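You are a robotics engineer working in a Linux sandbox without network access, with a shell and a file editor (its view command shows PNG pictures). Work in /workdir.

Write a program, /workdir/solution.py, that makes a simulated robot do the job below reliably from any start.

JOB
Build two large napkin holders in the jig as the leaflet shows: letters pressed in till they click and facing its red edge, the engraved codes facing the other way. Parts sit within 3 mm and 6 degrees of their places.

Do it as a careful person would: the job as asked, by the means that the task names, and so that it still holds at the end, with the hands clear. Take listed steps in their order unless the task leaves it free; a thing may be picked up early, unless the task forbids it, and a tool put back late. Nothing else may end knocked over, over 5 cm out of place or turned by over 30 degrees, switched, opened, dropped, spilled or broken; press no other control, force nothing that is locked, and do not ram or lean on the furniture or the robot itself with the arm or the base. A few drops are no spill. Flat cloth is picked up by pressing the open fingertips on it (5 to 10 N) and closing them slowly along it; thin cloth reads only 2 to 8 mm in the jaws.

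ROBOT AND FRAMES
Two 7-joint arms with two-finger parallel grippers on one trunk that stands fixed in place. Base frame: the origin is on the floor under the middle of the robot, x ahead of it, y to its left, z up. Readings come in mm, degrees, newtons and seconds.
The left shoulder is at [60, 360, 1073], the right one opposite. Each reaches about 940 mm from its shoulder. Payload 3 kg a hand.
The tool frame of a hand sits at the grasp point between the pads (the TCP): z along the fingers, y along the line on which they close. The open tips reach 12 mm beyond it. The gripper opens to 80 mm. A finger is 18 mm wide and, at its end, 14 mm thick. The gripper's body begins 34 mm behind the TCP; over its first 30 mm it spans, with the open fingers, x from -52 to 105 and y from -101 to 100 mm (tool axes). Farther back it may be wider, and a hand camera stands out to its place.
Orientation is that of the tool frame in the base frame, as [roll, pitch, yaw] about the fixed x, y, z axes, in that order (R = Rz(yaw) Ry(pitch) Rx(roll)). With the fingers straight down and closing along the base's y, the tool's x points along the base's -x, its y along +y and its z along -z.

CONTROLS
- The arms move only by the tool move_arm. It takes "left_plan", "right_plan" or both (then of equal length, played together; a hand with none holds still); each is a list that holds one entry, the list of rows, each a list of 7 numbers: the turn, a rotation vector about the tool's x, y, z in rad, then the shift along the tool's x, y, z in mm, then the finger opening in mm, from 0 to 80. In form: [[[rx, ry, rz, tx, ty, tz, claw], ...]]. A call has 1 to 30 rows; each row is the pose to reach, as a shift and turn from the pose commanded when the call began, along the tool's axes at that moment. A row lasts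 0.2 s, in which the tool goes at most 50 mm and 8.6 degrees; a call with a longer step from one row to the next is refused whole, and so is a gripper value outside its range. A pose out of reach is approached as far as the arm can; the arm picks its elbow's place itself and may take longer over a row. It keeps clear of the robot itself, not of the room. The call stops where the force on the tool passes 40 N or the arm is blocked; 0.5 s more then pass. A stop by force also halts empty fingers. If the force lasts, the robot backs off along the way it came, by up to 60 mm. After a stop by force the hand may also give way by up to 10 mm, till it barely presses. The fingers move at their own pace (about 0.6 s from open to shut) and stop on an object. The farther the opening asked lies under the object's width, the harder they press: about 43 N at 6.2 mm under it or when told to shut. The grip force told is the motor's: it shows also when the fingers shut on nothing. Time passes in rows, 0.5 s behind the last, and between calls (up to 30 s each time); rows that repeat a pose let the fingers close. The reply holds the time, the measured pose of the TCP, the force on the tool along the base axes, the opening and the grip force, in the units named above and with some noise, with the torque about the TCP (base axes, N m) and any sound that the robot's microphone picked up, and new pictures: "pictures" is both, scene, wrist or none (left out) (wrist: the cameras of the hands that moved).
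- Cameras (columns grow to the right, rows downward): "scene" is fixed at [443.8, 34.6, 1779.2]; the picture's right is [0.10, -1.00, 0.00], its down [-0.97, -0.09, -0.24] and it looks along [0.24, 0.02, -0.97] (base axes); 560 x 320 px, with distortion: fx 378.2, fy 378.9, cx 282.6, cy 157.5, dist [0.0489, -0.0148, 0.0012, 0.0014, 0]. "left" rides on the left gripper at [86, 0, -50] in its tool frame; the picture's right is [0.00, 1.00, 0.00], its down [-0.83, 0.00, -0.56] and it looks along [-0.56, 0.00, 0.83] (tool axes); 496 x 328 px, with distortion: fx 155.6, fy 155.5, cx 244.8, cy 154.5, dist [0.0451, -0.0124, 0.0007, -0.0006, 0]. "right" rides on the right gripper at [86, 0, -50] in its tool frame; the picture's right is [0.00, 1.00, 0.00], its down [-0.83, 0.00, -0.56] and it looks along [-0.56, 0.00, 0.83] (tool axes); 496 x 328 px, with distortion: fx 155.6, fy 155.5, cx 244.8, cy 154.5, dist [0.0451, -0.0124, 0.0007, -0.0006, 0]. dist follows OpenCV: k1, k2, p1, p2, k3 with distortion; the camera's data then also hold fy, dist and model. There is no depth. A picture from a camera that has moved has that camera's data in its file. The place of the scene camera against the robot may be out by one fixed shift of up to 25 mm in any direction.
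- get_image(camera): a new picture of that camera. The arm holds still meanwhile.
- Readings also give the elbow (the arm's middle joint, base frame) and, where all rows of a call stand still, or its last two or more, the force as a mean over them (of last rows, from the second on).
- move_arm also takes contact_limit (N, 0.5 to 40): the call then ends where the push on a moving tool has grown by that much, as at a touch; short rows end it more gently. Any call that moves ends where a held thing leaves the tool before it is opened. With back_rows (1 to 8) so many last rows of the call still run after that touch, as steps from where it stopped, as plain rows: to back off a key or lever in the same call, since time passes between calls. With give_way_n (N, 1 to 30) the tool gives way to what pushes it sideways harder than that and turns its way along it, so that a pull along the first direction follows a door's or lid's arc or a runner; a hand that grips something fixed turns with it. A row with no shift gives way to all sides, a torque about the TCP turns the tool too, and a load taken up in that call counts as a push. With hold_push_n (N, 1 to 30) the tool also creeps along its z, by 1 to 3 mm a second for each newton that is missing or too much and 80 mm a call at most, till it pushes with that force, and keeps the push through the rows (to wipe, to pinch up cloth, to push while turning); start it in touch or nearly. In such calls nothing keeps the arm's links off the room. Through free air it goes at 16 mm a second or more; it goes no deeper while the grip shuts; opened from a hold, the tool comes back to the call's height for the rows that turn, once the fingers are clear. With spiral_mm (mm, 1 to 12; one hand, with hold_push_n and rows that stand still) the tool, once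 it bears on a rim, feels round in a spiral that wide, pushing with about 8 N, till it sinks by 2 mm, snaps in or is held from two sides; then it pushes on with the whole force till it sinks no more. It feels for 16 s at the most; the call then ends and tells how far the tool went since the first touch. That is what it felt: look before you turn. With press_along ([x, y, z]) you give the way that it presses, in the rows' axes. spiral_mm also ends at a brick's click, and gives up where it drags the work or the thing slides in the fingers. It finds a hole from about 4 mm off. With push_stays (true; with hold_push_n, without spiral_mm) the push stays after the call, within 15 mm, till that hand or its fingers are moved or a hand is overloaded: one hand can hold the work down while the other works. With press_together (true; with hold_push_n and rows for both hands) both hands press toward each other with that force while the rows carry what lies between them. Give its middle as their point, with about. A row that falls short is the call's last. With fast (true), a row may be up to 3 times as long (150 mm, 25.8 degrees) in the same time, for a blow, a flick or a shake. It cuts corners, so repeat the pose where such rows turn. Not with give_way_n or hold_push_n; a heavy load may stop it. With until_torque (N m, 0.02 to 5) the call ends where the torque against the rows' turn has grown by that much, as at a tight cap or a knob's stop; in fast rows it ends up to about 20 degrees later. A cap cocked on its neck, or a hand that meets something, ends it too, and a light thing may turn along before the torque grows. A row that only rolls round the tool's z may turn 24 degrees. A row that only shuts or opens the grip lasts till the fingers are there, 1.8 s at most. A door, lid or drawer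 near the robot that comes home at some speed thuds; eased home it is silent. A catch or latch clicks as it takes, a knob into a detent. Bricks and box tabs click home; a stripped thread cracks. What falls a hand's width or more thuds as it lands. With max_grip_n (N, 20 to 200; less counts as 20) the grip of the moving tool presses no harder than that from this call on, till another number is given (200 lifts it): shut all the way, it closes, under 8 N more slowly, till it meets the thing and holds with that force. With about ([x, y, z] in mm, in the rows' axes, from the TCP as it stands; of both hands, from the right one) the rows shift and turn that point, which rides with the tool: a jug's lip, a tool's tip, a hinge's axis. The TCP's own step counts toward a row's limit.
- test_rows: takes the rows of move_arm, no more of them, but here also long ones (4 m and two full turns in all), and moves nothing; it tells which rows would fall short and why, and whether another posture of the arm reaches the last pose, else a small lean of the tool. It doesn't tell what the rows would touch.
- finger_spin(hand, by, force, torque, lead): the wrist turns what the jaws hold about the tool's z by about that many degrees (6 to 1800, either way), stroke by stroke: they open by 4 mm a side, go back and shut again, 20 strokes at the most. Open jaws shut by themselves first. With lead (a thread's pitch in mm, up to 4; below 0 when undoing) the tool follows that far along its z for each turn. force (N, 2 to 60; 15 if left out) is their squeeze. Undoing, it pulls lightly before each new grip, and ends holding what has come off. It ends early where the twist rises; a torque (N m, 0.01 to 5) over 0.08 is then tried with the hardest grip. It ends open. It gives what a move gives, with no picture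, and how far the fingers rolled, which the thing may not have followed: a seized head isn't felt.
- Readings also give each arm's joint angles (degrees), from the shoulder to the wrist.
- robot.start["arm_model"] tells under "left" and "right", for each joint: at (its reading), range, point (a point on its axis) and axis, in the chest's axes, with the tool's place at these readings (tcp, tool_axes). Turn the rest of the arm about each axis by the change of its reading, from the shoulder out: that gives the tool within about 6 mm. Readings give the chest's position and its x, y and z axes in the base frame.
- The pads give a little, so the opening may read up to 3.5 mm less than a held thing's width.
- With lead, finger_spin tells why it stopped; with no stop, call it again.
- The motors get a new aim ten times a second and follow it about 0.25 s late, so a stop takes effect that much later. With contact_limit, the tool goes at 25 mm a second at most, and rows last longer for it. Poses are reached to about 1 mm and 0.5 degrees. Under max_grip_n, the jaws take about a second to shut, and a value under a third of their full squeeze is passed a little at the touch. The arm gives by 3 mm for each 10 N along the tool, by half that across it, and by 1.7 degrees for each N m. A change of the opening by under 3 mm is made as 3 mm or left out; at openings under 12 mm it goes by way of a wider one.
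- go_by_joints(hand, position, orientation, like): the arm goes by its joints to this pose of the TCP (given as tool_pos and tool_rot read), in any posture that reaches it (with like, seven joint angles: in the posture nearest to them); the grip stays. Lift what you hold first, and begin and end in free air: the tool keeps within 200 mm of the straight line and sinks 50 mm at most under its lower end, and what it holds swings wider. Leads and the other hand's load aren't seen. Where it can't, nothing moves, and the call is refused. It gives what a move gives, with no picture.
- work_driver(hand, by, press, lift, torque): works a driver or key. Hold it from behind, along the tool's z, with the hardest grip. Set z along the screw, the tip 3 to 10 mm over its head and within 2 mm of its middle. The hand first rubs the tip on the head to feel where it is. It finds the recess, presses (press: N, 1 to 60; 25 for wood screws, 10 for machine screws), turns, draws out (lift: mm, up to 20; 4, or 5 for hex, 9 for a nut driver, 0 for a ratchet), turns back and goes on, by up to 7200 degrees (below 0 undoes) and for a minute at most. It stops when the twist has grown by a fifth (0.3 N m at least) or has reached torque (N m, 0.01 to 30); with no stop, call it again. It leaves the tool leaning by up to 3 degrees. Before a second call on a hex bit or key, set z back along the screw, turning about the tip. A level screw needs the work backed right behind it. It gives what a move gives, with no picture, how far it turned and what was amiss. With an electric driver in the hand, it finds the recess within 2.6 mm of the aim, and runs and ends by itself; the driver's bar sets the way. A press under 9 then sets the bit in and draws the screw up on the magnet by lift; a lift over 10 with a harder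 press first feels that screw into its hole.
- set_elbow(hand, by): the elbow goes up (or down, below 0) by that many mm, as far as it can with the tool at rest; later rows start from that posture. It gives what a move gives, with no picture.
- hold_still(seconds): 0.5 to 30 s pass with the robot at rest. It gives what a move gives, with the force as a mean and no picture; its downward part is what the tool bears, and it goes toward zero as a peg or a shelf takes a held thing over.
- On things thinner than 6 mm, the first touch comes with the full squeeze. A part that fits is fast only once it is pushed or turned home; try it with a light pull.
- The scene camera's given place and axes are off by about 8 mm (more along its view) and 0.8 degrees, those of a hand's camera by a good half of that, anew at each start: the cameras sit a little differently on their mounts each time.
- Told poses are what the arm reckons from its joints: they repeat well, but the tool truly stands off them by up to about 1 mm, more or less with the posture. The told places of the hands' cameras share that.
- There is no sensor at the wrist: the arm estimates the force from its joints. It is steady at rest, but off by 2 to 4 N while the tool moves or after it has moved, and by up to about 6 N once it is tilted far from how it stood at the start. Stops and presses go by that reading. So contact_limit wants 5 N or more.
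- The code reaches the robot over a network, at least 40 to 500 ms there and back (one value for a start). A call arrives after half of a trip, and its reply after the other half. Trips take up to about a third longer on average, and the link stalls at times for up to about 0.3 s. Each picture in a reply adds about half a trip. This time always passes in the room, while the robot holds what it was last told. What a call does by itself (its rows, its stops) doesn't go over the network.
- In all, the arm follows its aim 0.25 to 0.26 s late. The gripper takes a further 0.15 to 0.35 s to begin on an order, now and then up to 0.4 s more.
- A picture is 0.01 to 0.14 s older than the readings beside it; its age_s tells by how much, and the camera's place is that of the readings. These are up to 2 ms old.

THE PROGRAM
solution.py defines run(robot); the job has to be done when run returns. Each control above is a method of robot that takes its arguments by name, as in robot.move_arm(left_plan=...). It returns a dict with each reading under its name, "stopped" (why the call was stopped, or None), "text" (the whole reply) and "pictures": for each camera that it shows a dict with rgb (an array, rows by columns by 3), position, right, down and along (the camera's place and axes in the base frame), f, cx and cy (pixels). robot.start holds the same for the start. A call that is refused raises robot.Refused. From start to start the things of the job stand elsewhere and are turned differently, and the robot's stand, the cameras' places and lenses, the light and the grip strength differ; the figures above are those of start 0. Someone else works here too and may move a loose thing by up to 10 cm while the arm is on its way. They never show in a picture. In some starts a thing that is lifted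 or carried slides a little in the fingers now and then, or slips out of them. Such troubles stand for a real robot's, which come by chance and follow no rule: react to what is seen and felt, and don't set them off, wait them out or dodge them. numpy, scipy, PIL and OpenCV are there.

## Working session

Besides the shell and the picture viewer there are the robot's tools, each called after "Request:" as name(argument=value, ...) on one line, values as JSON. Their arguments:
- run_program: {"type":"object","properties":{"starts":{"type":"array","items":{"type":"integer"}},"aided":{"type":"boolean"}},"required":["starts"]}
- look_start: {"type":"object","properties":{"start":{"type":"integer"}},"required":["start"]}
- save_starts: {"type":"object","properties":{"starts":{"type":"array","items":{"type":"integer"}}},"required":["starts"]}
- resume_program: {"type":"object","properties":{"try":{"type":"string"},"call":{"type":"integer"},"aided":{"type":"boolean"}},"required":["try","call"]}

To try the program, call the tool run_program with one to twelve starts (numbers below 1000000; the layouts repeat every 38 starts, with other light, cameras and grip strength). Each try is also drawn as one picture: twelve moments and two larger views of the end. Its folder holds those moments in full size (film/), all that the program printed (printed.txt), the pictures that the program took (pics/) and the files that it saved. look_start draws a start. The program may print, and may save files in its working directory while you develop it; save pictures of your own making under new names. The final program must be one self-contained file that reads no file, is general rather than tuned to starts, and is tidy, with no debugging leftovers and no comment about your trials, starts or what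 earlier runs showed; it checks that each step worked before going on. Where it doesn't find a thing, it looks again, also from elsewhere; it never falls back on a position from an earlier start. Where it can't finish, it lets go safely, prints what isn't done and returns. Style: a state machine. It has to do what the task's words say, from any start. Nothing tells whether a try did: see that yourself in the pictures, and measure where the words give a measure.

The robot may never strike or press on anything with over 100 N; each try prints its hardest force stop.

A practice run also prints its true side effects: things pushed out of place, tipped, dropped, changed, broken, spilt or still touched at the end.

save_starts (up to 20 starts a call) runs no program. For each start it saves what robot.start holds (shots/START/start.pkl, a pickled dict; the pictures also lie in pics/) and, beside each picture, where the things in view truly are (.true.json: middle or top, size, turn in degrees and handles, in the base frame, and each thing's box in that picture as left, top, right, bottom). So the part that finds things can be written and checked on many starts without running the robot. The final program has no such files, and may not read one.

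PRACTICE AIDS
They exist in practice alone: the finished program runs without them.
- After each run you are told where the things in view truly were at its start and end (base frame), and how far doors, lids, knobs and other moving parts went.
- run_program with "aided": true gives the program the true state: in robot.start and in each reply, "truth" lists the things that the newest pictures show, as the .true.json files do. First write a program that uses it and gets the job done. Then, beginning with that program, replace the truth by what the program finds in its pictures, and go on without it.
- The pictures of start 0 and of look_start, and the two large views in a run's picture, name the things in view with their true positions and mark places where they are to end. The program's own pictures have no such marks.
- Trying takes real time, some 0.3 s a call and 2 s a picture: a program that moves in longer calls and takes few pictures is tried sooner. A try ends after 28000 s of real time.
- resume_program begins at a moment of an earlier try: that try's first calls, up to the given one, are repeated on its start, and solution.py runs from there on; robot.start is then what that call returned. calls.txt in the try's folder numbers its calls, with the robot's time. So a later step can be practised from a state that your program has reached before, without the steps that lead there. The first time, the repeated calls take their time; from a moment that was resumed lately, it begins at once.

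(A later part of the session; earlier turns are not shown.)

Request:
run_program(starts=[5,17,7,26], aided=true)

```text
start 5: the program ran to its end; ended at 1430 s after 800 calls; force stops 4, the hardest at 56 N; side effects: nh plate0 on the floor; nh menu0 is still touched; picture: runs/069_start5/film.png
truly, at the start (base frame, mm): large slotted foot middle [505.0, 420.0, 758.0], turned -90.0 degrees; large engraved plate middle [595.0, 420.0, 804.0], turned -90.0 degrees; large drilled plate middle [728.0, 420.0, 797.0], turned -90.0 degrees; large slotted foot middle [505.0, -210.0, 758.0], turned -90.0 degrees; large engraved plate middle [595.0, -210.0, 804.0], turned -90.0 degrees; large drilled plate middle [727.0, -210.0, 797.0], turned -90.0 degrees; large letter k middle [576.0, 246.0, 755.0], turned -90.0 degrees; large letter n middle [576.0, 174.0, 755.0], turned -90.0 degrees; large digit eight middle [508.0, 210.0, 755.0], turned -90.0 degrees; large digit five middle [508.0, 262.0, 755.0], turned -90.0 degrees; large digit eight middle [508.0, 158.0, 755.0], turned -90.0 degrees; large letter k middle [576.0, -36.0, 755.0], turned -90.0 degrees; large letter n middle [576.0, 36.0, 755.0], turned -90.0 degrees; large digit eight middle [508.0, 52.0, 755.0], turned -90.0 degrees; large digit five middle [508.0, -52.0, 755.0], turned -90.0 degrees; large digit eight middle [508.0, 0.0, 755.0], turned -90.0 degrees
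truly, at the end (base frame, mm): large slotted foot middle [705.0, 200.0, 753.0], turned -90.0 degrees; large engraved plate middle [601.0, 252.0, 1015.0], turned 140.0 degrees; large slotted foot middle [467.0, -207.0, 753.0], turned -90.0 degrees; large engraved plate middle [595.0, -210.0, 804.0], turned -90.0 degrees; large drilled plate middle [683.0, 201.0, 805.0], turned -91.0 degrees; large letter k middle [680.0, 221.0, 830.0], turned -91.0 degrees; large letter n middle [679.0, 182.0, 830.0], turned -91.0 degrees; large digit eight middle [680.0, 224.0, 785.0], turned -91.0 degrees; large digit five middle [679.0, 202.0, 785.0], turned -91.0 degrees; large digit eight middle [511.0, 172.0, 756.0], turned -8.0 degrees; large letter k middle [576.0, -36.0, 755.0], turned -90.0 degrees; large letter n middle [564.0, 28.0, 755.0], turned -90.0 degrees; large digit eight middle [508.0, 52.0, 755.0], turned -90.0 degrees; large digit eight middle [508.0, 0.0, 755.0], turned -90.0 degrees; napkin holder leaflet middle [928.0, 117.0, 873.0], turned -91.0 degrees
 pose is now the measured one)
install (left foot): the left arm did not get to its pose (stopped in row 5 (left hand): the force on the tool passed its limit at 52 N (the readings are from after the stop); the commanded pose is now the measured one)
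install (left foot): the left arm did not get to its pose (stopped in row 5 (left hand): the force on the tool passed its limit at 56 N (the readings are from after the stop); the commanded pose is now the measured one)
take (right foot): it slipped out of the right hand
search (right foot): it was not found
search (right foot): it was not found
search (right foot): it was not found
search (right foot): it was not found
search (right foot): it was not found
install (right drilled plate): it does not stand in its slots
search (right drilled plate): it was not found
search (right drilled plate): it was not found
search (right drilled plate): it was not found
search (right drilled plate): it was not found
search (right drilled plate): it was not found
install (left last 8): it has slid in the fingers
find (left last 8): it is not where it was expected
search (left last 8): it was not found
search (left last 8): it was not found
search (left last 8): it was not found
search (left last 8): it was not found
take (left engraved plate): the left arm did not get to its pose (out of reach)
recover (left engraved plate): the left arm did not get to its pose (out of reach)
recover (left engraved plate): the left arm did not get to its pose (out of reach)
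recover (left engraved plate): the left arm did not get to its pose (out of reach)
recover (left engraved plate): the left arm did not get to its pose (out of reach)
recover (left engraved plate): the left arm did not get to its pose (out of reach)
recover (left engraved plate): the left arm did not get to its pose (out of reach)
recover (left engraved plate): the left arm did not get to its pose (out of reach)
recover (left engraved plate): the left arm did not get to its pose (out of reach)
recover (left engraved plate): the left arm did not get to its pose (out of reach)
finish (left engraved plate): the left wrist found no way to turn over
Not done: the right foot is not fitted; the right drilled plate is not fitted; the left last 8 is not fitted; the right first 8 is not fitted; the right 5 is not fitted; the right last 8 is not fitted; the right K is not fitted; the right N is not fitted; the left engraved plate is not fitted; the right engraved plate is not fitted

start 17: the program ran to its end; ended at 1935 s after 1121 calls; force stops 12, the hardest at 59 N; side effects: none; picture: runs/069_start17/film.png
truly, at the start (base frame, mm): large slotted foot middle [655.0, 370.0, 758.0], turned -90.0 degrees; large engraved plate middle [745.0, 370.0, 804.0], turned -90.0 degrees; large drilled plate middle [878.0, 370.0, 797.0], turned -90.0 degrees; large slotted foot middle [655.0, -260.0, 758.0], turned -90.0 degrees; large engraved plate middle [745.0, -260.0, 804.0], turned -90.0 degrees; large drilled plate middle [878.0, -260.0, 797.0], turned -90.0 degrees; large letter k middle [726.0, 196.0, 755.0], turned -90.0 degrees; large letter n middle [726.0, 124.0, 755.0], turned -90.0 degrees; large digit eight middle [658.0, 160.0, 755.0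], turned -90.0 degrees; large digit five middle [658.0, 212.0, 755.0], turned -90.0 degrees; large digit eight middle [658.0, 108.0, 755.0], turned -90.0 degrees; large letter k middle [726.0, -86.0, 755.0], turned -90.0 degrees; large letter n middle [726.0, -14.0, 755.0], turned -90.0 degrees; large digit eight middle [658.0, 2.0, 755.0], turned -90.0 degrees; large digit five middle [658.0, -102.0, 755.0], turned -90.0 degrees; large digit eight middle [658.0, -50.0, 755.0], turned -90.0 degrees
truly, at the end (base frame, mm): large slotted foot middle [855.0, 150.0, 753.0], turned -90.0 degrees; large engraved plate middle [877.0, 150.0, 806.0], turned 90.0 degrees; large drilled plate middle [833.0, -40.0, 805.0], turned -89.0 degrees; large slotted foot middle [855.0, -40.0, 753.0], turned -90.0 degrees; large engraved plate middle [745.0, -265.0, 804.0], turned -90.0 degrees; large drilled plate middle [833.0, 151.0, 805.0], turned -91.0 degrees; large letter k middle [830.0, 172.0, 830.0], turned -91.0 degrees; large letter n middle [829.0, 132.0, 830.0], turned -91.0 degrees; large digit eight middle [830.0, 174.0, 785.0], turned -91.0 degrees; large digit five middle [789.0, 150.0, 745.0], turned -99.0 degrees; large digit eight middle [829.0, 129.0, 785.0], turned -91.0 degrees; large letter k middle [829.0, -20.0, 830.0], turned -89.0 degrees; large letter n middle [830.0, -59.0, 830.0], turned -89.0 degrees; large digit eight middle [830.0, -62.0, 785.0], turned -89.0 degrees; large digit five middle [829.0, -39.0, 785.0], turned -89.0 degrees; large digit eight middle [829.0, -17.0, 785.0], turned -89.0 degrees
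adings are from after the stop); the commanded pose is now the measured one)
install (right foot): the right arm did not get to its pose (stopped in row 3 (right hand): the force on the tool passed its limit at 52 N (the readings are from after the stop); the commanded pose is now the measured one)
install (right foot): the right arm did not get to its pose (stopped in row 5 (right hand): the force on the tool passed its limit at 48 N (the readings are from after the stop); the commanded pose is now the measured one)
install (right foot): the right arm did not get to its pose (stopped in row 3 (right hand): the force on the tool passed its limit at 48 N (the readings are from after the stop); the commanded pose is now the measured one)
install (left 5): it did not click
search (left 5): the left arm did not get to its pose (stopped in row 2 (left hand): the force on the tool passed its limit at 46 N (the readings are from after the stop); the commanded pose is now the measured one)
search (left 5): the left arm did not get to its pose (stopped in row 2 (left hand): the force on the tool passed its limit at 57 N (the readings are from after the stop); the commanded pose is now the measured one)
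search (left 5): the left arm did not get to its pose (stopped in row 2 (left hand): the force on the tool passed its limit at 46 N (the readings are from after the stop); the commanded pose is now the measured one)
search (left 5): the left arm did not get to its pose (stopped in row 2 (left hand): the force on the tool passed its limit at 46 N (the readings are from after the stop); the commanded pose is now the measured one)
search (left 5): the left arm did not get to its pose (stopped in row 2 (left hand): the force on the tool passed its limit at 56 N (the readings are from after the stop); the commanded pose is now the measured one)
take (right engraved plate): the right arm did not get to its pose (out of reach)
take (right engraved plate): the right arm did not get to its pose (out of reach)
take (right engraved plate): the right arm did not get to its pose (out of reach)
take (right engraved plate): the right arm did not get to its pose (out of reach)
take (right engraved plate): the right arm did not get to its pose (out of reach)
take (right engraved plate): the right arm did not get to its pose (out of reach)
inspect (the job): the right arm did not get to its pose (out of reach)
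Not done: the left 5 is not fitted; the right engraved plate is not fitted

start 7: the program ran to its end; ended at 1980 s after 1020 calls; force stops 7, the hardest at 60 N; side effects: none; picture: runs/069_start7/film.png
truly, at the start (base frame, mm): large slotted foot middle [555.0, 420.0, 758.0], turned -90.0 degrees; large engraved plate middle [645.0, 420.0, 804.0], turned -90.0 degrees; large drilled plate middle [778.0, 420.0, 797.0], turned -90.0 degrees; large slotted foot middle [555.0, -210.0, 758.0], turned -90.0 degrees; large engraved plate middle [645.0, -210.0, 804.0], turned -90.0 degrees; large drilled plate middle [777.0, -210.0, 797.0], turned -90.0 degrees; large letter k middle [626.0, 246.0, 755.0], turned -90.0 degrees; large letter n middle [626.0, 174.0, 755.0], turned -90.0 degrees; large digit eight middle [558.0, 210.0, 755.0], turned -90.0 degrees; large digit five middle [558.0, 262.0, 755.0], turned -90.0 degrees; large digit eight middle [558.0, 158.0, 755.0], turned -90.0 degrees; large letter k middle [626.0, -36.0, 755.0], turned -90.0 degrees; large letter n middle [626.0, 36.0, 755.0], turned -90.0 degrees; large digit eight middle [558.0, 52.0, 755.0], turned -90.0 degrees; large digit five middle [558.0, -52.0, 755.0], turned -90.0 degrees; large digit eight middle [558.0, 0.0, 755.0], turned -90.0 degrees
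truly, at the end (base frame, mm): large slotted foot middle [755.0, 200.0, 753.0], turned -90.0 degrees; large engraved plate middle [777.0, 200.0, 806.0], turned 90.0 degrees; large drilled plate middle [733.0, 9.0, 805.0], turned -89.0 degrees; large slotted foot middle [755.0, 10.0, 753.0], turned -90.0 degrees; large engraved plate middle [777.0, 10.0, 806.0], turned 91.0 degrees; large drilled plate middle [733.0, 201.0, 805.0], turned -90.0 degrees; large letter k middle [730.0, 221.0, 830.0], turned -90.0 degrees; large letter n middle [729.0, 182.0, 830.0], turned -90.0 degrees; large digit eight middle [730.0, 224.0, 785.0], turned -90.0 degrees; large digit five middle [729.0, 202.0, 785.0], turned -90.0 degrees; large digit eight middle [729.0, 179.0, 785.0], turned -90.0 degrees; large letter k middle [729.0, 30.0, 830.0], turned -89.0 degrees; large letter n middle [730.0, -10.0, 830.0], turned -89.0 degrees; large digit eight middle [730.0, -13.0, 785.0], turned -89.0 degrees; large digit five middle [729.0, 10.0, 785.0], turned -89.0 degrees; large digit eight middle [729.0, 32.0, 785.0], turned -89.0 degrees
install (left foot): the left arm did not get to its pose (stopped in row 5 (left hand): the force on the tool passed its limit at 51 N (the readings are from after the stop); the commanded pose is now the measured one)
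install (left foot): the left arm did not get to its pose (stopped in row 5 (left hand): the force on the tool passed its limit at 46 N (the readings are from after the stop); the commanded pose is now the measured one)
install (left foot): the left arm did not get to its pose (stopped in row 5 (left hand): the force on the tool passed its limit at 50 N (the readings are from after the stop); the commanded pose is now the measured one)
install (left foot): the left arm did not get to its pose (stopped in row 5 (left hand): the force on the tool passed its limit at 60 N (the readings are from after the stop); the commanded pose is now the measured one)
install (right foot): the right arm did not get to its pose (stopped in row 5 (right hand): the force on the tool passed its limit at 48 N (the readings are from after the stop); the commanded pose is now the measured one)
install (right foot): the right arm did not get to its pose (stopped in row 5 (right hand): the force on the tool passed its limit at 56 N (the readings are from after the stop); the commanded pose is now the measured one)
install (right foot): the right arm did not get to its pose (stopped in row 3 (right hand): the force on the tool passed its limit at 46 N (the readings are from after the stop); the commanded pose is now the measured one)
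Both napkin holders are built.

start 26: the program ran to its end; ended at 831 s after 467 calls; force stops 14, the hardest at 62 N; side effects: nh menu0 is still touched; nh foot1 is still touched; picture: runs/069_start26/film.png
truly, at the start (base frame, mm): large slotted foot middle [605.0, 220.0, 758.0], turned -90.0 degrees; large engraved plate middle [695.0, 220.0, 804.0], turned -90.0 degrees; large drilled plate middle [828.0, 220.0, 797.0], turned -90.0 degrees; large slotted foot middle [605.0, -410.0, 758.0], turned -90.0 degrees; large engraved plate middle [695.0, -410.0, 804.0], turned -90.0 degrees; large drilled plate middle [828.0, -410.0, 797.0], turned -90.0 degrees; large letter k middle [676.0, 46.0, 755.0], turned -90.0 degrees; large letter n middle [676.0, -26.0, 755.0], turned -90.0 degrees; large digit eight middle [608.0, 10.0, 755.0], turned -90.0 degrees; large digit five middle [608.0, 62.0, 755.0], turned -90.0 degrees; large digit eight middle [608.0, -42.0, 755.0], turned -90.0 degrees; large letter k middle [676.0, -236.0, 755.0], turned -90.0 degrees; large letter n middle [676.0, -164.0, 755.0], turned -90.0 degrees; large digit eight middle [608.0, -148.0, 755.0], turned -90.0 degrees; large digit five middle [608.0, -252.0, 755.0], turned -90.0 degrees; large digit eight middle [608.0, -200.0, 755.0], turned -90.0 degrees
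truly, at the end (base frame, mm): large slotted foot middle [805.0, 0.0, 753.0], turned -90.0 degrees; large engraved plate middle [760.0, -153.0, 1076.0], turned 104.0 degrees; large drilled plate middle [729.0, -249.0, 796.0], turned 89.0 degrees; large slotted foot middle [656.0, -20.0, 1059.0], turned -81.0 degrees; large engraved plate middle [692.0, -415.0, 804.0], turned -90.0 degrees; large drilled plate middle [820.0, -405.0, 797.0], turned -83.0 degrees; large letter k middle [676.0, 46.0, 755.0], turned -90.0 degrees; large letter n middle [664.0, -34.0, 755.0], turned -90.0 degrees; large digit eight middle [608.0, 10.0, 755.0], turned -90.0 degrees; large digit five middle [609.0, 62.0, 755.0], turned -89.0 degrees; large digit eight middle [608.0, -42.0, 755.0], turned -90.0 degrees; large letter k middle [676.0, -236.0, 755.0], turned -90.0 degrees; large letter n middle [664.0, -173.0, 755.0], turned -89.0 degrees; large digit eight middle [608.0, -148.0, 755.0], turned -90.0 degrees; large digit five middle [608.0, -252.0, 755.0], turned -90.0 degrees; large digit eight middle [608.0, -200.0, 755.0], turned -90.0 degrees
engraved plate): the right arm did not get to its pose (out of reach)
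install (left engraved plate): the right arm did not get to its pose (out of reach)
install (left engraved plate): the right arm did not get to its pose (out of reach)
find (right engraved plate): the left arm did not get to its pose (stopped in row 3 (left hand): the force on the tool passed its limit at 47 N (the readings are from after the stop) (hand on the other arm); the commanded pose is now the measured one)
recover (right engraved plate): the right arm did not get to its pose (stopped in row 2 (left hand): the force on the tool passed its limit at 41 N (the readings are from after the stop) (hand on the other arm); the commanded pose is now the measured one)
find (right engraved plate): the left arm did not get to its pose (stopped in row 3 (right hand): the force on the tool passed its limit at 62 N (the readings are from after the stop) (hand on the other arm); the commanded pose is now the measured one)
recover (right engraved plate): the right arm did not get to its pose (stopped in row 2 (left hand): the force on the tool passed its limit at 41 N (the readings are from after the stop) (hand on the other arm); the commanded pose is now the measured one)
recover (right engraved plate): the left arm did not get to its pose (out of reach)
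recover (right engraved plate): the right arm did not get to its pose (out of reach)
recover (right engraved plate): the right arm did not get to its pose (out of reach)
recover (right engraved plate): the right arm did not get to its pose (out of reach)
recover (right engraved plate): the right arm did not get to its pose (out of reach)
recover (right engraved plate): the right arm did not get to its pose (out of reach)
finish (right engraved plate): the left arm did not get to its pose (stopped in row 2 (left hand): the force on the tool passed its limit at 59 N (the readings are from after the stop) (hand on the other arm); the commanded pose is now the measured one)
Not done: the right foot is not fitted; the left drilled plate is not fitted; the right drilled plate is not fitted; the left first 8 is not fitted; the left 5 is not fitted; the left last 8 is not fitted; the left K is not fitted; the left N is not fitted; the right first 8 is not fitted; the right 5 is not fitted; the right last 8 is not fitted; the right K is not fitted; the right N is not fitted; the left engraved plate is not fitted; the right engraved plate is not fitted
```

```bash
cd /workdir; python3 dev/sum1.py 069
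```

```text
## /069_start17 
  left_foot: ! move_arm stopped in row 5 (left hand): the force on the tool passed  <35 INSTALL left foot the left arm did not get to its pose (stopped in row 5 (left hand): the force on the >
  RECOVER:left_foot: ! move_arm stopped in row 5 (left hand): the force on the tool passed  <36 INSTALL left foot the left arm did not get to its pose (stopped in row 5 (left hand): the force on the >
  RECOVER:left_foot+: ! move_arm stopped in row 5 (left hand): the force on the tool passed  <37 INSTALL left foot the left arm did not get to its pose (stopped in row 5 (left hand): the force on the >
  right_foot: ! move_arm stopped in row 5 (right hand): the force on the tool passed <43 INSTALL right foot the right arm did not get to its pose (stopped in row 5 (right hand): the force on t>
  RECOVER:right_foot: ! move_arm stopped in row 3 (right hand): the force on the tool passed <44 INSTALL right foot the right arm did not get to its pose (stopped in row 3 (right hand): the force on t>
  RECOVER:right_foot+: ! move_arm stopped in row 5 (right hand): the force on the tool passed <45 INSTALL right foot the right arm did not get to its pose (stopped in row 5 (right hand): the force on t>
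  RECOVER:right_foot++: ! move_arm stopped in row 3 (right hand): the force on the tool passed <46 INSTALL right foot the right arm did not get to its pose (stopped in row 3 (right hand): the force on t>
  left_5: |73(0.0,0.3) 3N 7.4/8.3 6N 5.6/7.0 P33- P32- P33- <75 INSTALL left 5 it did not click>
  SEARCH:left_5: off [ -2.74   0.09   0.67  -6.27  10.16 -20.84] ! move_arm stopped in row 2 (left hand): the force on the tool passed  <76 SEARCH left 5 the left arm did not get to its pose (stopped in row 2 (left hand): the force on the tool>
  SEARCH:left_5+: off [ -2.71  -0.04   0.73  -5.43  10.83 -20.02] ! move_arm stopped in row 2 (left hand): the force on the tool passed  <77 SEARCH left 5 the left arm did not get to its pose (stopped in row 2 (left hand): the force on the tool>
  SEARCH:left_5++: off [ -2.51   0.06   0.76  -6.4   10.2  -20.15] ! move_arm stopped in row 2 (left hand): the force on the tool passed  <78 SEARCH left 5 the left arm did not get to its pose (stopped in row 2 (left hand): the force on the tool>
  SEARCH:left_5+++: off [ -2.59  -0.24   0.37  -6.08  10.59 -20.13] ! move_arm stopped in row 2 (left hand): the force on the tool passed  <79 SEARCH left 5 the left arm did not get to its pose (stopped in row 2 (left hand): the force on the tool>
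  SEARCH:left_5++++: off [ -2.64  -0.2    0.58  -6.4   10.52 -20.17] ! move_arm stopped in row 2 (left hand): the force on the tool passed  <80 SEARCH left 5 the left arm did not get to its pose (stopped in row 2 (left hand): the force on the tool>
  right_engraved_plate: ! move_arm right hand out of reach, approached as far as the arm can:  off [  0.04   0.4    0.13 -24.47  -0.55  49.38] ! move_arm right hand out of reach, approached as far as the arm can:  off [  0.14   0.9    0.13 -21.7    0.85  41.3 ] <127 TAKE right engraved plate the right arm did not get to its pose (out of reach)>
  right_engraved_plate+: ! move_arm right hand out of reach, approached as far as the arm can:  off [  0.38   0.49  -0.37 -24.87   0.03  51.19] ! move_arm right hand out of reach, approached as far as the arm can:  off [  0.23   0.99   0.17 -22.27   0.4   42.92] <129 TAKE right engraved plate the right arm did not get to its pose (out of reach)>
  right_engraved_plate++: ! move_arm right hand out of reach, approached as far as the arm can:  off [  0.04   0.56  -0.02 -24.37   1.43  51.3 ] ! move_arm right hand out of reach, approached as far as the arm can:  off [  0.35   1.16  -0.48 -21.75   1.63  42.93] <131 TAKE right engraved plate the right arm did not get to its pose (out of reach)>
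  right_engraved_plate+++: ! move_arm right hand out of reach, approached as far as the arm can:  off [  0.3    0.4    0.19 -25.63   0.45  51.73] ! move_arm right hand out of reach, approached as far as the arm can:  off [  0.35   1.     0.27 -22.88   0.6   43.08] <133 TAKE right engraved plate the right arm did not get to its pose (out of reach)>
  right_engraved_plate++++: ! move_arm right hand out of reach, approached as far as the arm can:  off [  0.1    0.51   0.14 -23.74   1.36  49.27] ! move_arm right hand out of reach, approached as far as the arm can:  off [  0.2    1.01   0.13 -21.17   1.16  41.32] <135 TAKE right engraved plate the right arm did not get to its pose (out of reach)>
  right_engraved_plate+++++: ! move_arm right hand out of reach, approached as far as the arm can:  off [ -0.08   0.43  -0.48 -24.57   1.67  51.53] ! move_arm right hand out of reach, approached as far as the arm can:  off [  0.03   0.93  -0.49 -22.24   0.56  43.59] <137 TAKE right engraved plate the right arm did not get to its pose (out of reach)>
  INSPECT: ! move_arm right hand out of reach, approached as far as the arm can:  off [ 0.17  0.7   0.26 48.38 19.92 74.87] ! move_arm right hand out of reach, approached as far as the arm can:  off [ 0.27  0.7   0.26 21.55  8.87 31.86] <137 INSPECT  the right arm did not get to its pose (out of reach)>
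  INSPECT+: ! move_arm right hand out of reach, approached as far as the arm can:  off [ 0.1   0.1  -0.    4.5   2.82  6.19]
  end 1935 s
## /069_start26 
  left_foot: ! move_arm stopped in row 5 (left hand): the force on the tool passed  <35 INSTALL left foot the left arm did not get to its pose (stopped in row 5 (left hand): the force on the >
  RECOVER:left_foot: ! move_arm stopped in row 5 (left hand): the force on the tool passed  <36 INSTALL left foot the left arm did not get to its pose (stopped in row 5 (left hand): the force on the >
  right_foot: ! move_arm stopped in row 5 (right hand): the force on the tool passed <42 INSTALL right foot the right arm did not get to its pose (stopped in row 5 (right hand): the force on t>
  RECOVER:right_foot: ! move_arm stopped in row 5 (right hand): the force on the tool passed <43 INSTALL right foot the right arm did not get to its pose (stopped in row 5 (right hand): the force on t>
  RECOVER:right_foot+: ! move_arm stopped in row 5 (right hand): the force on the tool passed <44 INSTALL right foot the right arm did not get to its pose (stopped in row 5 (right hand): the force on t>
  RECOVER:right_foot++: ! move_arm stopped in row 5 (right hand): the force on the tool passed <45 INSTALL right foot the right arm did not get to its pose (stopped in row 5 (right hand): the force on t>
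  RECOVER:right_foot+++: ! move_arm stopped in row 5 (right hand): the force on the tool passed <46 INSTALL right foot the right arm did not get to its pose (stopped in row 5 (right hand): the force on t>
  RECOVER:right_foot++++: ! move_arm stopped in row 5 (right hand): the force on the tool passed <47 INSTALL right foot the right arm did not get to its pose (stopped in row 5 (right hand): the force on t>
  left_drilled_plate: off [  0.41   1.1   -0.94  12.54  -0.68 -11.28] ! move_arm stopped in row 2 (right hand): the force on the tool passed <48 TAKE left drilled plate the right arm did not get to its pose (stopped in row 2 (right hand): the force>
  left_drilled_plate+: <49 FIND left drilled plate it is not where it was expected>
  SEARCH:left_drilled_plate: X0.15 <52 SEARCH left drilled plate it was not found>
  SEARCH:left_drilled_plate+: X0.17 <55 SEARCH left drilled plate it was not found>
  SEARCH:left_drilled_plate++: X0.17 <58 SEARCH left drilled plate it was not found>
  SEARCH:left_drilled_plate+++: X0.15 <61 SEARCH left drilled plate it was not found>
  right_drilled_plate: refused [ 560. -220. 1010.  180.    0.  -45.] it f off [ 0.42  0.12 -0.09 -0.64 -1.82 -8.41] <64 INSTALL right drilled plate the right hand did not get hold of it>
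  RECOVER:right_drilled_plate: off [ 0.23 -0.63  1.64 -9.2  -4.91 -0.32] ! move_arm stopped in row 2 (left hand): the held thing left the tool; <64 RECOVER right drilled plate it slipped out of the left hand>
  SEARCH:right_drilled_plate: X0.19 <67 SEARCH right drilled plate it was not found>
  SEARCH:right_drilled_plate+: X0.13 <70 SEARCH right drilled plate it was not found>
  SEARCH:right_drilled_plate++: X0.18 <73 SEARCH right drilled plate it was not found>
  SEARCH:right_drilled_plate+++: X0.11 <76 SEARCH right drilled plate it was not found>
  left_engraved_plate: ! move_arm right hand out of reach, approached as far as the arm can:  off [ -0.06  -0.05   0.18 -33.31   5.32  18.56] ! move_arm right hand out of reach, approached as far as the arm can:  off [ -0.06  -0.05   0.18 -33.17   5.33  18.59] <80 INSTALL left engraved plate the right arm did not get to its pose (out of reach)>
  RECOVER:left_engraved_plate: ! move_arm right hand out of reach, approached as far as the arm can:  off [-36.16 -18.06 -65.57 -33.04 -12.1  -67.07] ! move_arm right hand out of reach, approached as far as the arm can:  off [-36.   -18.11 -65.04 -33.03 -11.91 -67.13] <81 INSTALL left engraved plate the right arm did not get to its pose (out of reach)>
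  RECOVER:left_engraved_plate+: ! move_arm right hand out of reach, approached as far as the arm can:  off [-28.53 -13.46 -59.06 -30.07 -17.69 -64.3 ] ! move_arm right hand out of reach, approached as far as the arm can:  off [-28.27 -12.98 -58.41 -29.81 -17.49 -63.35] <82 INSTALL left engraved plate the right arm did not get to its pose (out of reach)>
  RECOVER:left_engraved_plate++: ! move_arm right hand out of reach, approached as far as the arm can:  off [-21.69  -7.96 -44.91 -29.95 -45.85 -48.3 ] ! move_arm right hand out of reach, approached as far as the arm can:  off [-21.61  -7.54 -43.85 -30.96 -44.85 -47.01] <83 INSTALL left engraved plate the right arm did not get to its pose (out of reach)>
  RECOVER:left_engraved_plate+++: ! move_arm right hand out of reach, approached as far as the arm can:  off [-17.26  -7.28 -37.9  -21.17 -60.36 -45.61] ! move_arm right hand out of reach, approached as far as the arm can:  off [-16.88  -6.65 -35.87 -21.74 -59.27 -43.03] <84 INSTALL left engraved plate the right arm did not get to its pose (out of reach)>
  RECOVER:left_engraved_plate++++: ! move_arm right hand out of reach, approached as far as the arm can:  off [-15.11  -5.32 -34.7  -23.01 -70.21 -34.35] ! move_arm right hand out of reach, approached as far as the arm can:  off [-14.94  -4.86 -32.78 -23.99 -67.02 -32.38] <85 INSTALL left engraved plate the right arm did not get to its pose (out of reach)>
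  right_engraved_plate: ! move_arm stopped in row 3 (left hand): the force on the tool passed  <85 FIND right engraved plate the left arm did not get to its pose (stopped in row 3 (left hand): the force>
  RECOVER:right_engraved_plate: off [ -0.72   5.82  -3.66 -21.91  -7.71  -9.44] ! move_arm stopped in row 2 (left hand): the force on the tool passed  <85 RECOVER right engraved plate the right arm did not get to its pose (stopped in row 2 (left hand): the f>
  RECOVER:right_engraved_plate+: off [ 0.32  1.49 -2.75 -2.48  5.82  1.98]
  right_engraved_plate+: ! move_arm stopped in row 3 (right hand): the force on the tool passed <85 FIND right engraved plate the left arm did not get to its pose (stopped in row 3 (right hand): the forc>
  RECOVER:right_engraved_plate++: off [ -1.01   4.55  -3.33 -23.43  -8.09 -13.44] ! move_arm stopped in row 2 (left hand): the force on the tool passed  <85 RECOVER right engraved plate the right arm did not get to its pose (stopped in row 2 (left hand): the f>
  RECOVER:right_engraved_plate+++: off [ -0.05   0.56  -1.49 -15.08  11.97   2.5 ] off [ 0.07  1.25 -2.45 -5.53  2.6  -1.93] <85 RECOVER right engraved plate the left arm did not get to its pose (out of reach)>
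  RECOVER:right_engraved_plate++++: off [  0.24   2.17   0.79 -13.67  -1.29  -6.81] ! move_arm right hand out of reach, approached as far as the arm can:  off [  0.37   2.22   0.9  -12.95  -1.63  -6.33] <85 RECOVER right engraved plate the right arm did not get to its pose (out of reach)>
  RECOVER:right_engraved_plate+++++: ! move_arm right hand out of reach, approached as far as the arm can:  off [ -0.     0.    -0.   -15.12  12.95   1.94] ! move_arm right hand out of reach, approached as far as the arm can:  off [ -0.     0.    -0.   -15.19  13.02   1.95] <85 RECOVER right engraved plate the right arm did not get to its pose (out of reach)>
  RECOVER:right_engraved_plate++++++: ! move_arm right hand out of reach, approached as far as the arm can:  off [ -0.     0.    -0.   -15.12  12.95   1.94] ! move_arm right hand out of reach, approached as far as the arm can:  off [ -0.     0.    -0.   -15.12  12.95   1.94] <85 RECOVER right engraved plate the right arm did not get to its pose (out of reach)>
  RECOVER:right_engraved_plate+++++++: ! move_arm right hand out of reach, approached as far as the arm can:  off [ -0.     0.    -0.   -15.12  12.95   1.94] ! move_arm right hand out of reach, approached as far as the arm can:  off [ -0.     0.    -0.   -15.04  12.89   1.93] <85 RECOVER right engraved plate the right arm did not get to its pose (out of reach)>
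  RECOVER:right_engraved_plate++++++++: ! move_arm right hand out of reach, approached as far as the arm can:  off [ -0.     0.    -0.   -15.12  12.95   1.94] ! move_arm right hand out of reach, approached as far as the arm can:  off [ -0.     0.    -0.   -15.12  12.95   1.94] <85 RECOVER right engraved plate the right arm did not get to its pose (out of reach)>
  FINISH: ! move_arm stopped in row 2 (left hand): the force on the tool passed  <85 FINISH right engraved plate the left arm did not get to its pose (stopped in row 2 (left hand): the for>
  end 830 s
## s/069_start5 
  left_foot: ! move_arm stopped in row 5 (left hand): the force on the tool passed  <35 INSTALL left foot the left arm did not get to its pose (stopped in row 5 (left hand): the force on the >
  RECOVER:left_foot: ! move_arm stopped in row 5 (left hand): the force on the tool passed  <36 INSTALL left foot the left arm did not get to its pose (stopped in row 5 (left hand): the force on the >
  RECOVER:left_foot+: ! move_arm stopped in row 5 (left hand): the force on the tool passed  <37 INSTALL left foot the left arm did not get to its pose (stopped in row 5 (left hand): the force on the >
  RECOVER:left_foot++: ! move_arm stopped in row 5 (left hand): the force on the tool passed  <38 INSTALL left foot the left arm did not get to its pose (stopped in row 5 (left hand): the force on the >
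  right_foot: ! move_arm stopped in row 2 (right hand): the held thing left the tool <43 TAKE right foot it slipped out of the right hand>
  SEARCH:right_foot: X0.14 <46 SEARCH right foot it was not found>
  SEARCH:right_foot+: X0.19 <49 SEARCH right foot it was not found>
  SEARCH:right_foot++: X0.19 <52 SEARCH right foot it was not found>
  SEARCH:right_foot+++: X0.21 <55 SEARCH right foot it was not found>
  SEARCH:right_foot++++: X0.16 <58 SEARCH right foot it was not found>
  right_drilled_plate: i ! move_arm heard: thud <72 INSTALL right drilled plate it does not stand in its slots>
  SEARCH:right_drilled_plate: X0.07 <75 SEARCH right drilled plate it was not found>
  SEARCH:right_drilled_plate+: X0.07 <78 SEARCH right drilled plate it was not found>
  SEARCH:right_drilled_plate++: X0.07 <81 SEARCH right drilled plate it was not found>
  SEARCH:right_drilled_plate+++: X0.08 <84 SEARCH right drilled plate it was not found>
  SEARCH:right_drilled_plate++++: X0.10 <87 SEARCH right drilled plate it was not found>
  left_last_8: <102 INSTALL left last 8 it has slid in the fingers>
  left_last_8+: <104 FIND left last 8 it is not where it was expected>
  SEARCH:left_last_8: X0.12 <107 SEARCH left last 8 it was not found>
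  SEARCH:left_last_8+: X0.14 <110 SEARCH left last 8 it was not found>
  SEARCH:left_last_8++: X0.13 <113 SEARCH left last 8 it was not found>
  SEARCH:left_last_8+++: X0.11 <116 SEARCH left last 8 it was not found>
  left_engraved_plate: ! move_arm left hand out of reach, approached as far as the arm can: r ! move_arm left hand out of reach, approached as far as the arm can: r off [ -27.96    0.08  -38.71   20.84 -117.16  -12. ! move_arm left hand out of reach, approached as far as the arm can: r off [ -28.01   -0.3   -38.03   20.   -115.55  -10. <128 TAKE left engraved plate the left arm did not get to its pose (out of reach)>
  RECOVER:left_engraved_plate: ! move_arm left hand out of reach, approached as far as the arm can: r off [-0.47 -0.21  0.32  6.26 -1.3   8.9 ] ! move_arm left hand out of reach, approached as far as the arm can: r off [-0.57 -0.21  0.32  3.76 -1.47  6.26] <128 RECOVER left engraved plate the left arm did not get to its pose (out of reach)>
  RECOVER:left_engraved_plate+: ! move_arm left hand out of reach, approached as far as the arm can: r off [-0.48 -0.29 -0.25  6.92 -2.06  8.87] ! move_arm left hand out of reach, approached as far as the arm can: r off [-0.9  -0.1  -0.    4.93 -2.11  6.12] <128 RECOVER left engraved plate the left arm did not get to its pose (out of reach)>
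  RECOVER:left_engraved_plate++: ! move_arm left hand out of reach, approached as far as the arm can: r off [-0.34 -0.38 -0.34  6.42 -1.79  9.1 ] ! move_arm left hand out of reach, approached as far as the arm can: r off [-0.76 -0.2  -0.09  3.67 -1.92  5.78] <128 RECOVER left engraved plate the left arm did not get to its pose (out of reach)>
  RECOVER:left_engraved_plate+++: ! move_arm left hand out of reach, approached as far as the arm can: r off [-0.14 -0.4   0.06  7.66 -1.65  8.68] ! move_arm left hand out of reach, approached as far as the arm can: r off [-0.8  -0.2  -0.01  3.92 -2.19  5.68] <128 RECOVER left engraved plate the left arm did not get to its pose (out of reach)>
  RECOVER:left_engraved_plate++++: ! move_arm left hand out of reach, approached as far as the arm can: r off [-0.14 -0.4   0.05  6.66 -1.54  9.16] ! move_arm left hand out of reach, approached as far as the arm can: r off [-0.7  -0.5  -0.04  3.94 -2.45  5.25] <128 RECOVER left engraved plate the left arm did not get to its pose (out of reach)>
  RECOVER:left_engraved_plate+++++: ! move_arm left hand out of reach, approached as far as the arm can: r off [-0.44 -0.24  0.46  6.51 -1.72  9.13] ! move_arm left hand out of reach, approached as far as the arm can: r off [-0.8  -0.2  -0.02  4.53 -2.12  6.32] <128 RECOVER left engraved plate the left arm did not get to its pose (out of reach)>
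  RECOVER:left_engraved_plate++++++: ! move_arm left hand out of reach, approached as far as the arm can: r off [-0.42 -0.48 -0.21  7.28 -2.08  8.62] ! move_arm left hand out of reach, approached as far as the arm can: r off [-0.52 -0.48 -0.21  5.48 -2.14  6.45] <128 RECOVER left engraved plate the left arm did not get to its pose (out of reach)>
  RECOVER:left_engraved_plate+++++++: ! move_arm left hand out of reach, approached as far as the arm can: r off [-0.43 -0.25  0.45  6.1  -2.31  8.74] ! move_arm left hand out of reach, approached as far as the arm can: r off [-0.88 -0.61  0.09  4.66 -2.22  6.05] <128 RECOVER left engraved plate the left arm did not get to its pose (out of reach)>
  RECOVER:left_engraved_plate++++++++: ! move_arm left hand out of reach, approached as far as the arm can: r off [-0.8  -0.3  -0.04  7.61 -2.95  9.24] ! move_arm left hand out of reach, approached as far as the arm can: r off [-0.8  -0.3  -0.04  5.13 -2.34  7.18] <128 RECOVER left engraved plate the left arm did not get to its pose (out of reach)>
  FINISH: refused [ 560.  220. 1010.  180.    0.   45.] it f refused [ 540.  250. 1030.  180.    0.   45.] it f refused [ 580.  190. 1040.  180.    0.   45.] it f refused [ 560.  280. 1060.  180.    0.   45.] it f <128 FINISH left engraved plate the left wrist found no way to turn over>
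  end 1423 s
## s/069_start7 
  left_foot: ! move_arm stopped in row 5 (left hand): the force on the tool passed  <35 INSTALL left foot the left arm did not get to its pose (stopped in row 5 (left hand): the force on the >
  RECOVER:left_foot: ! move_arm stopped in row 5 (left hand): the force on the tool passed  <36 INSTALL left foot the left arm did not get to its pose (stopped in row 5 (left hand): the force on the >
  RECOVER:left_foot+: ! move_arm stopped in row 5 (left hand): the force on the tool passed  <37 INSTALL left foot the left arm did not get to its pose (stopped in row 5 (left hand): the force on the >
  RECOVER:left_foot++: ! move_arm stopped in row 5 (left hand): the force on the tool passed  <38 INSTALL left foot the left arm did not get to its pose (stopped in row 5 (left hand): the force on the >
  right_foot: ! move_arm stopped in row 5 (right hand): the force on the tool passed <44 INSTALL right foot the right arm did not get to its pose (stopped in row 5 (right hand): the force on t>
  RECOVER:right_foot: ! move_arm stopped in row 5 (right hand): the force on the tool passed <45 INSTALL right foot the right arm did not get to its pose (stopped in row 5 (right hand): the force on t>
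  RECOVER:right_foot+: ! move_arm stopped in row 3 (right hand): the force on the tool passed <46 INSTALL right foot the right arm did not get to its pose (stopped in row 3 (right hand): the force on t>
  left_engraved_plate: i i i i i
  end 1980 s
```

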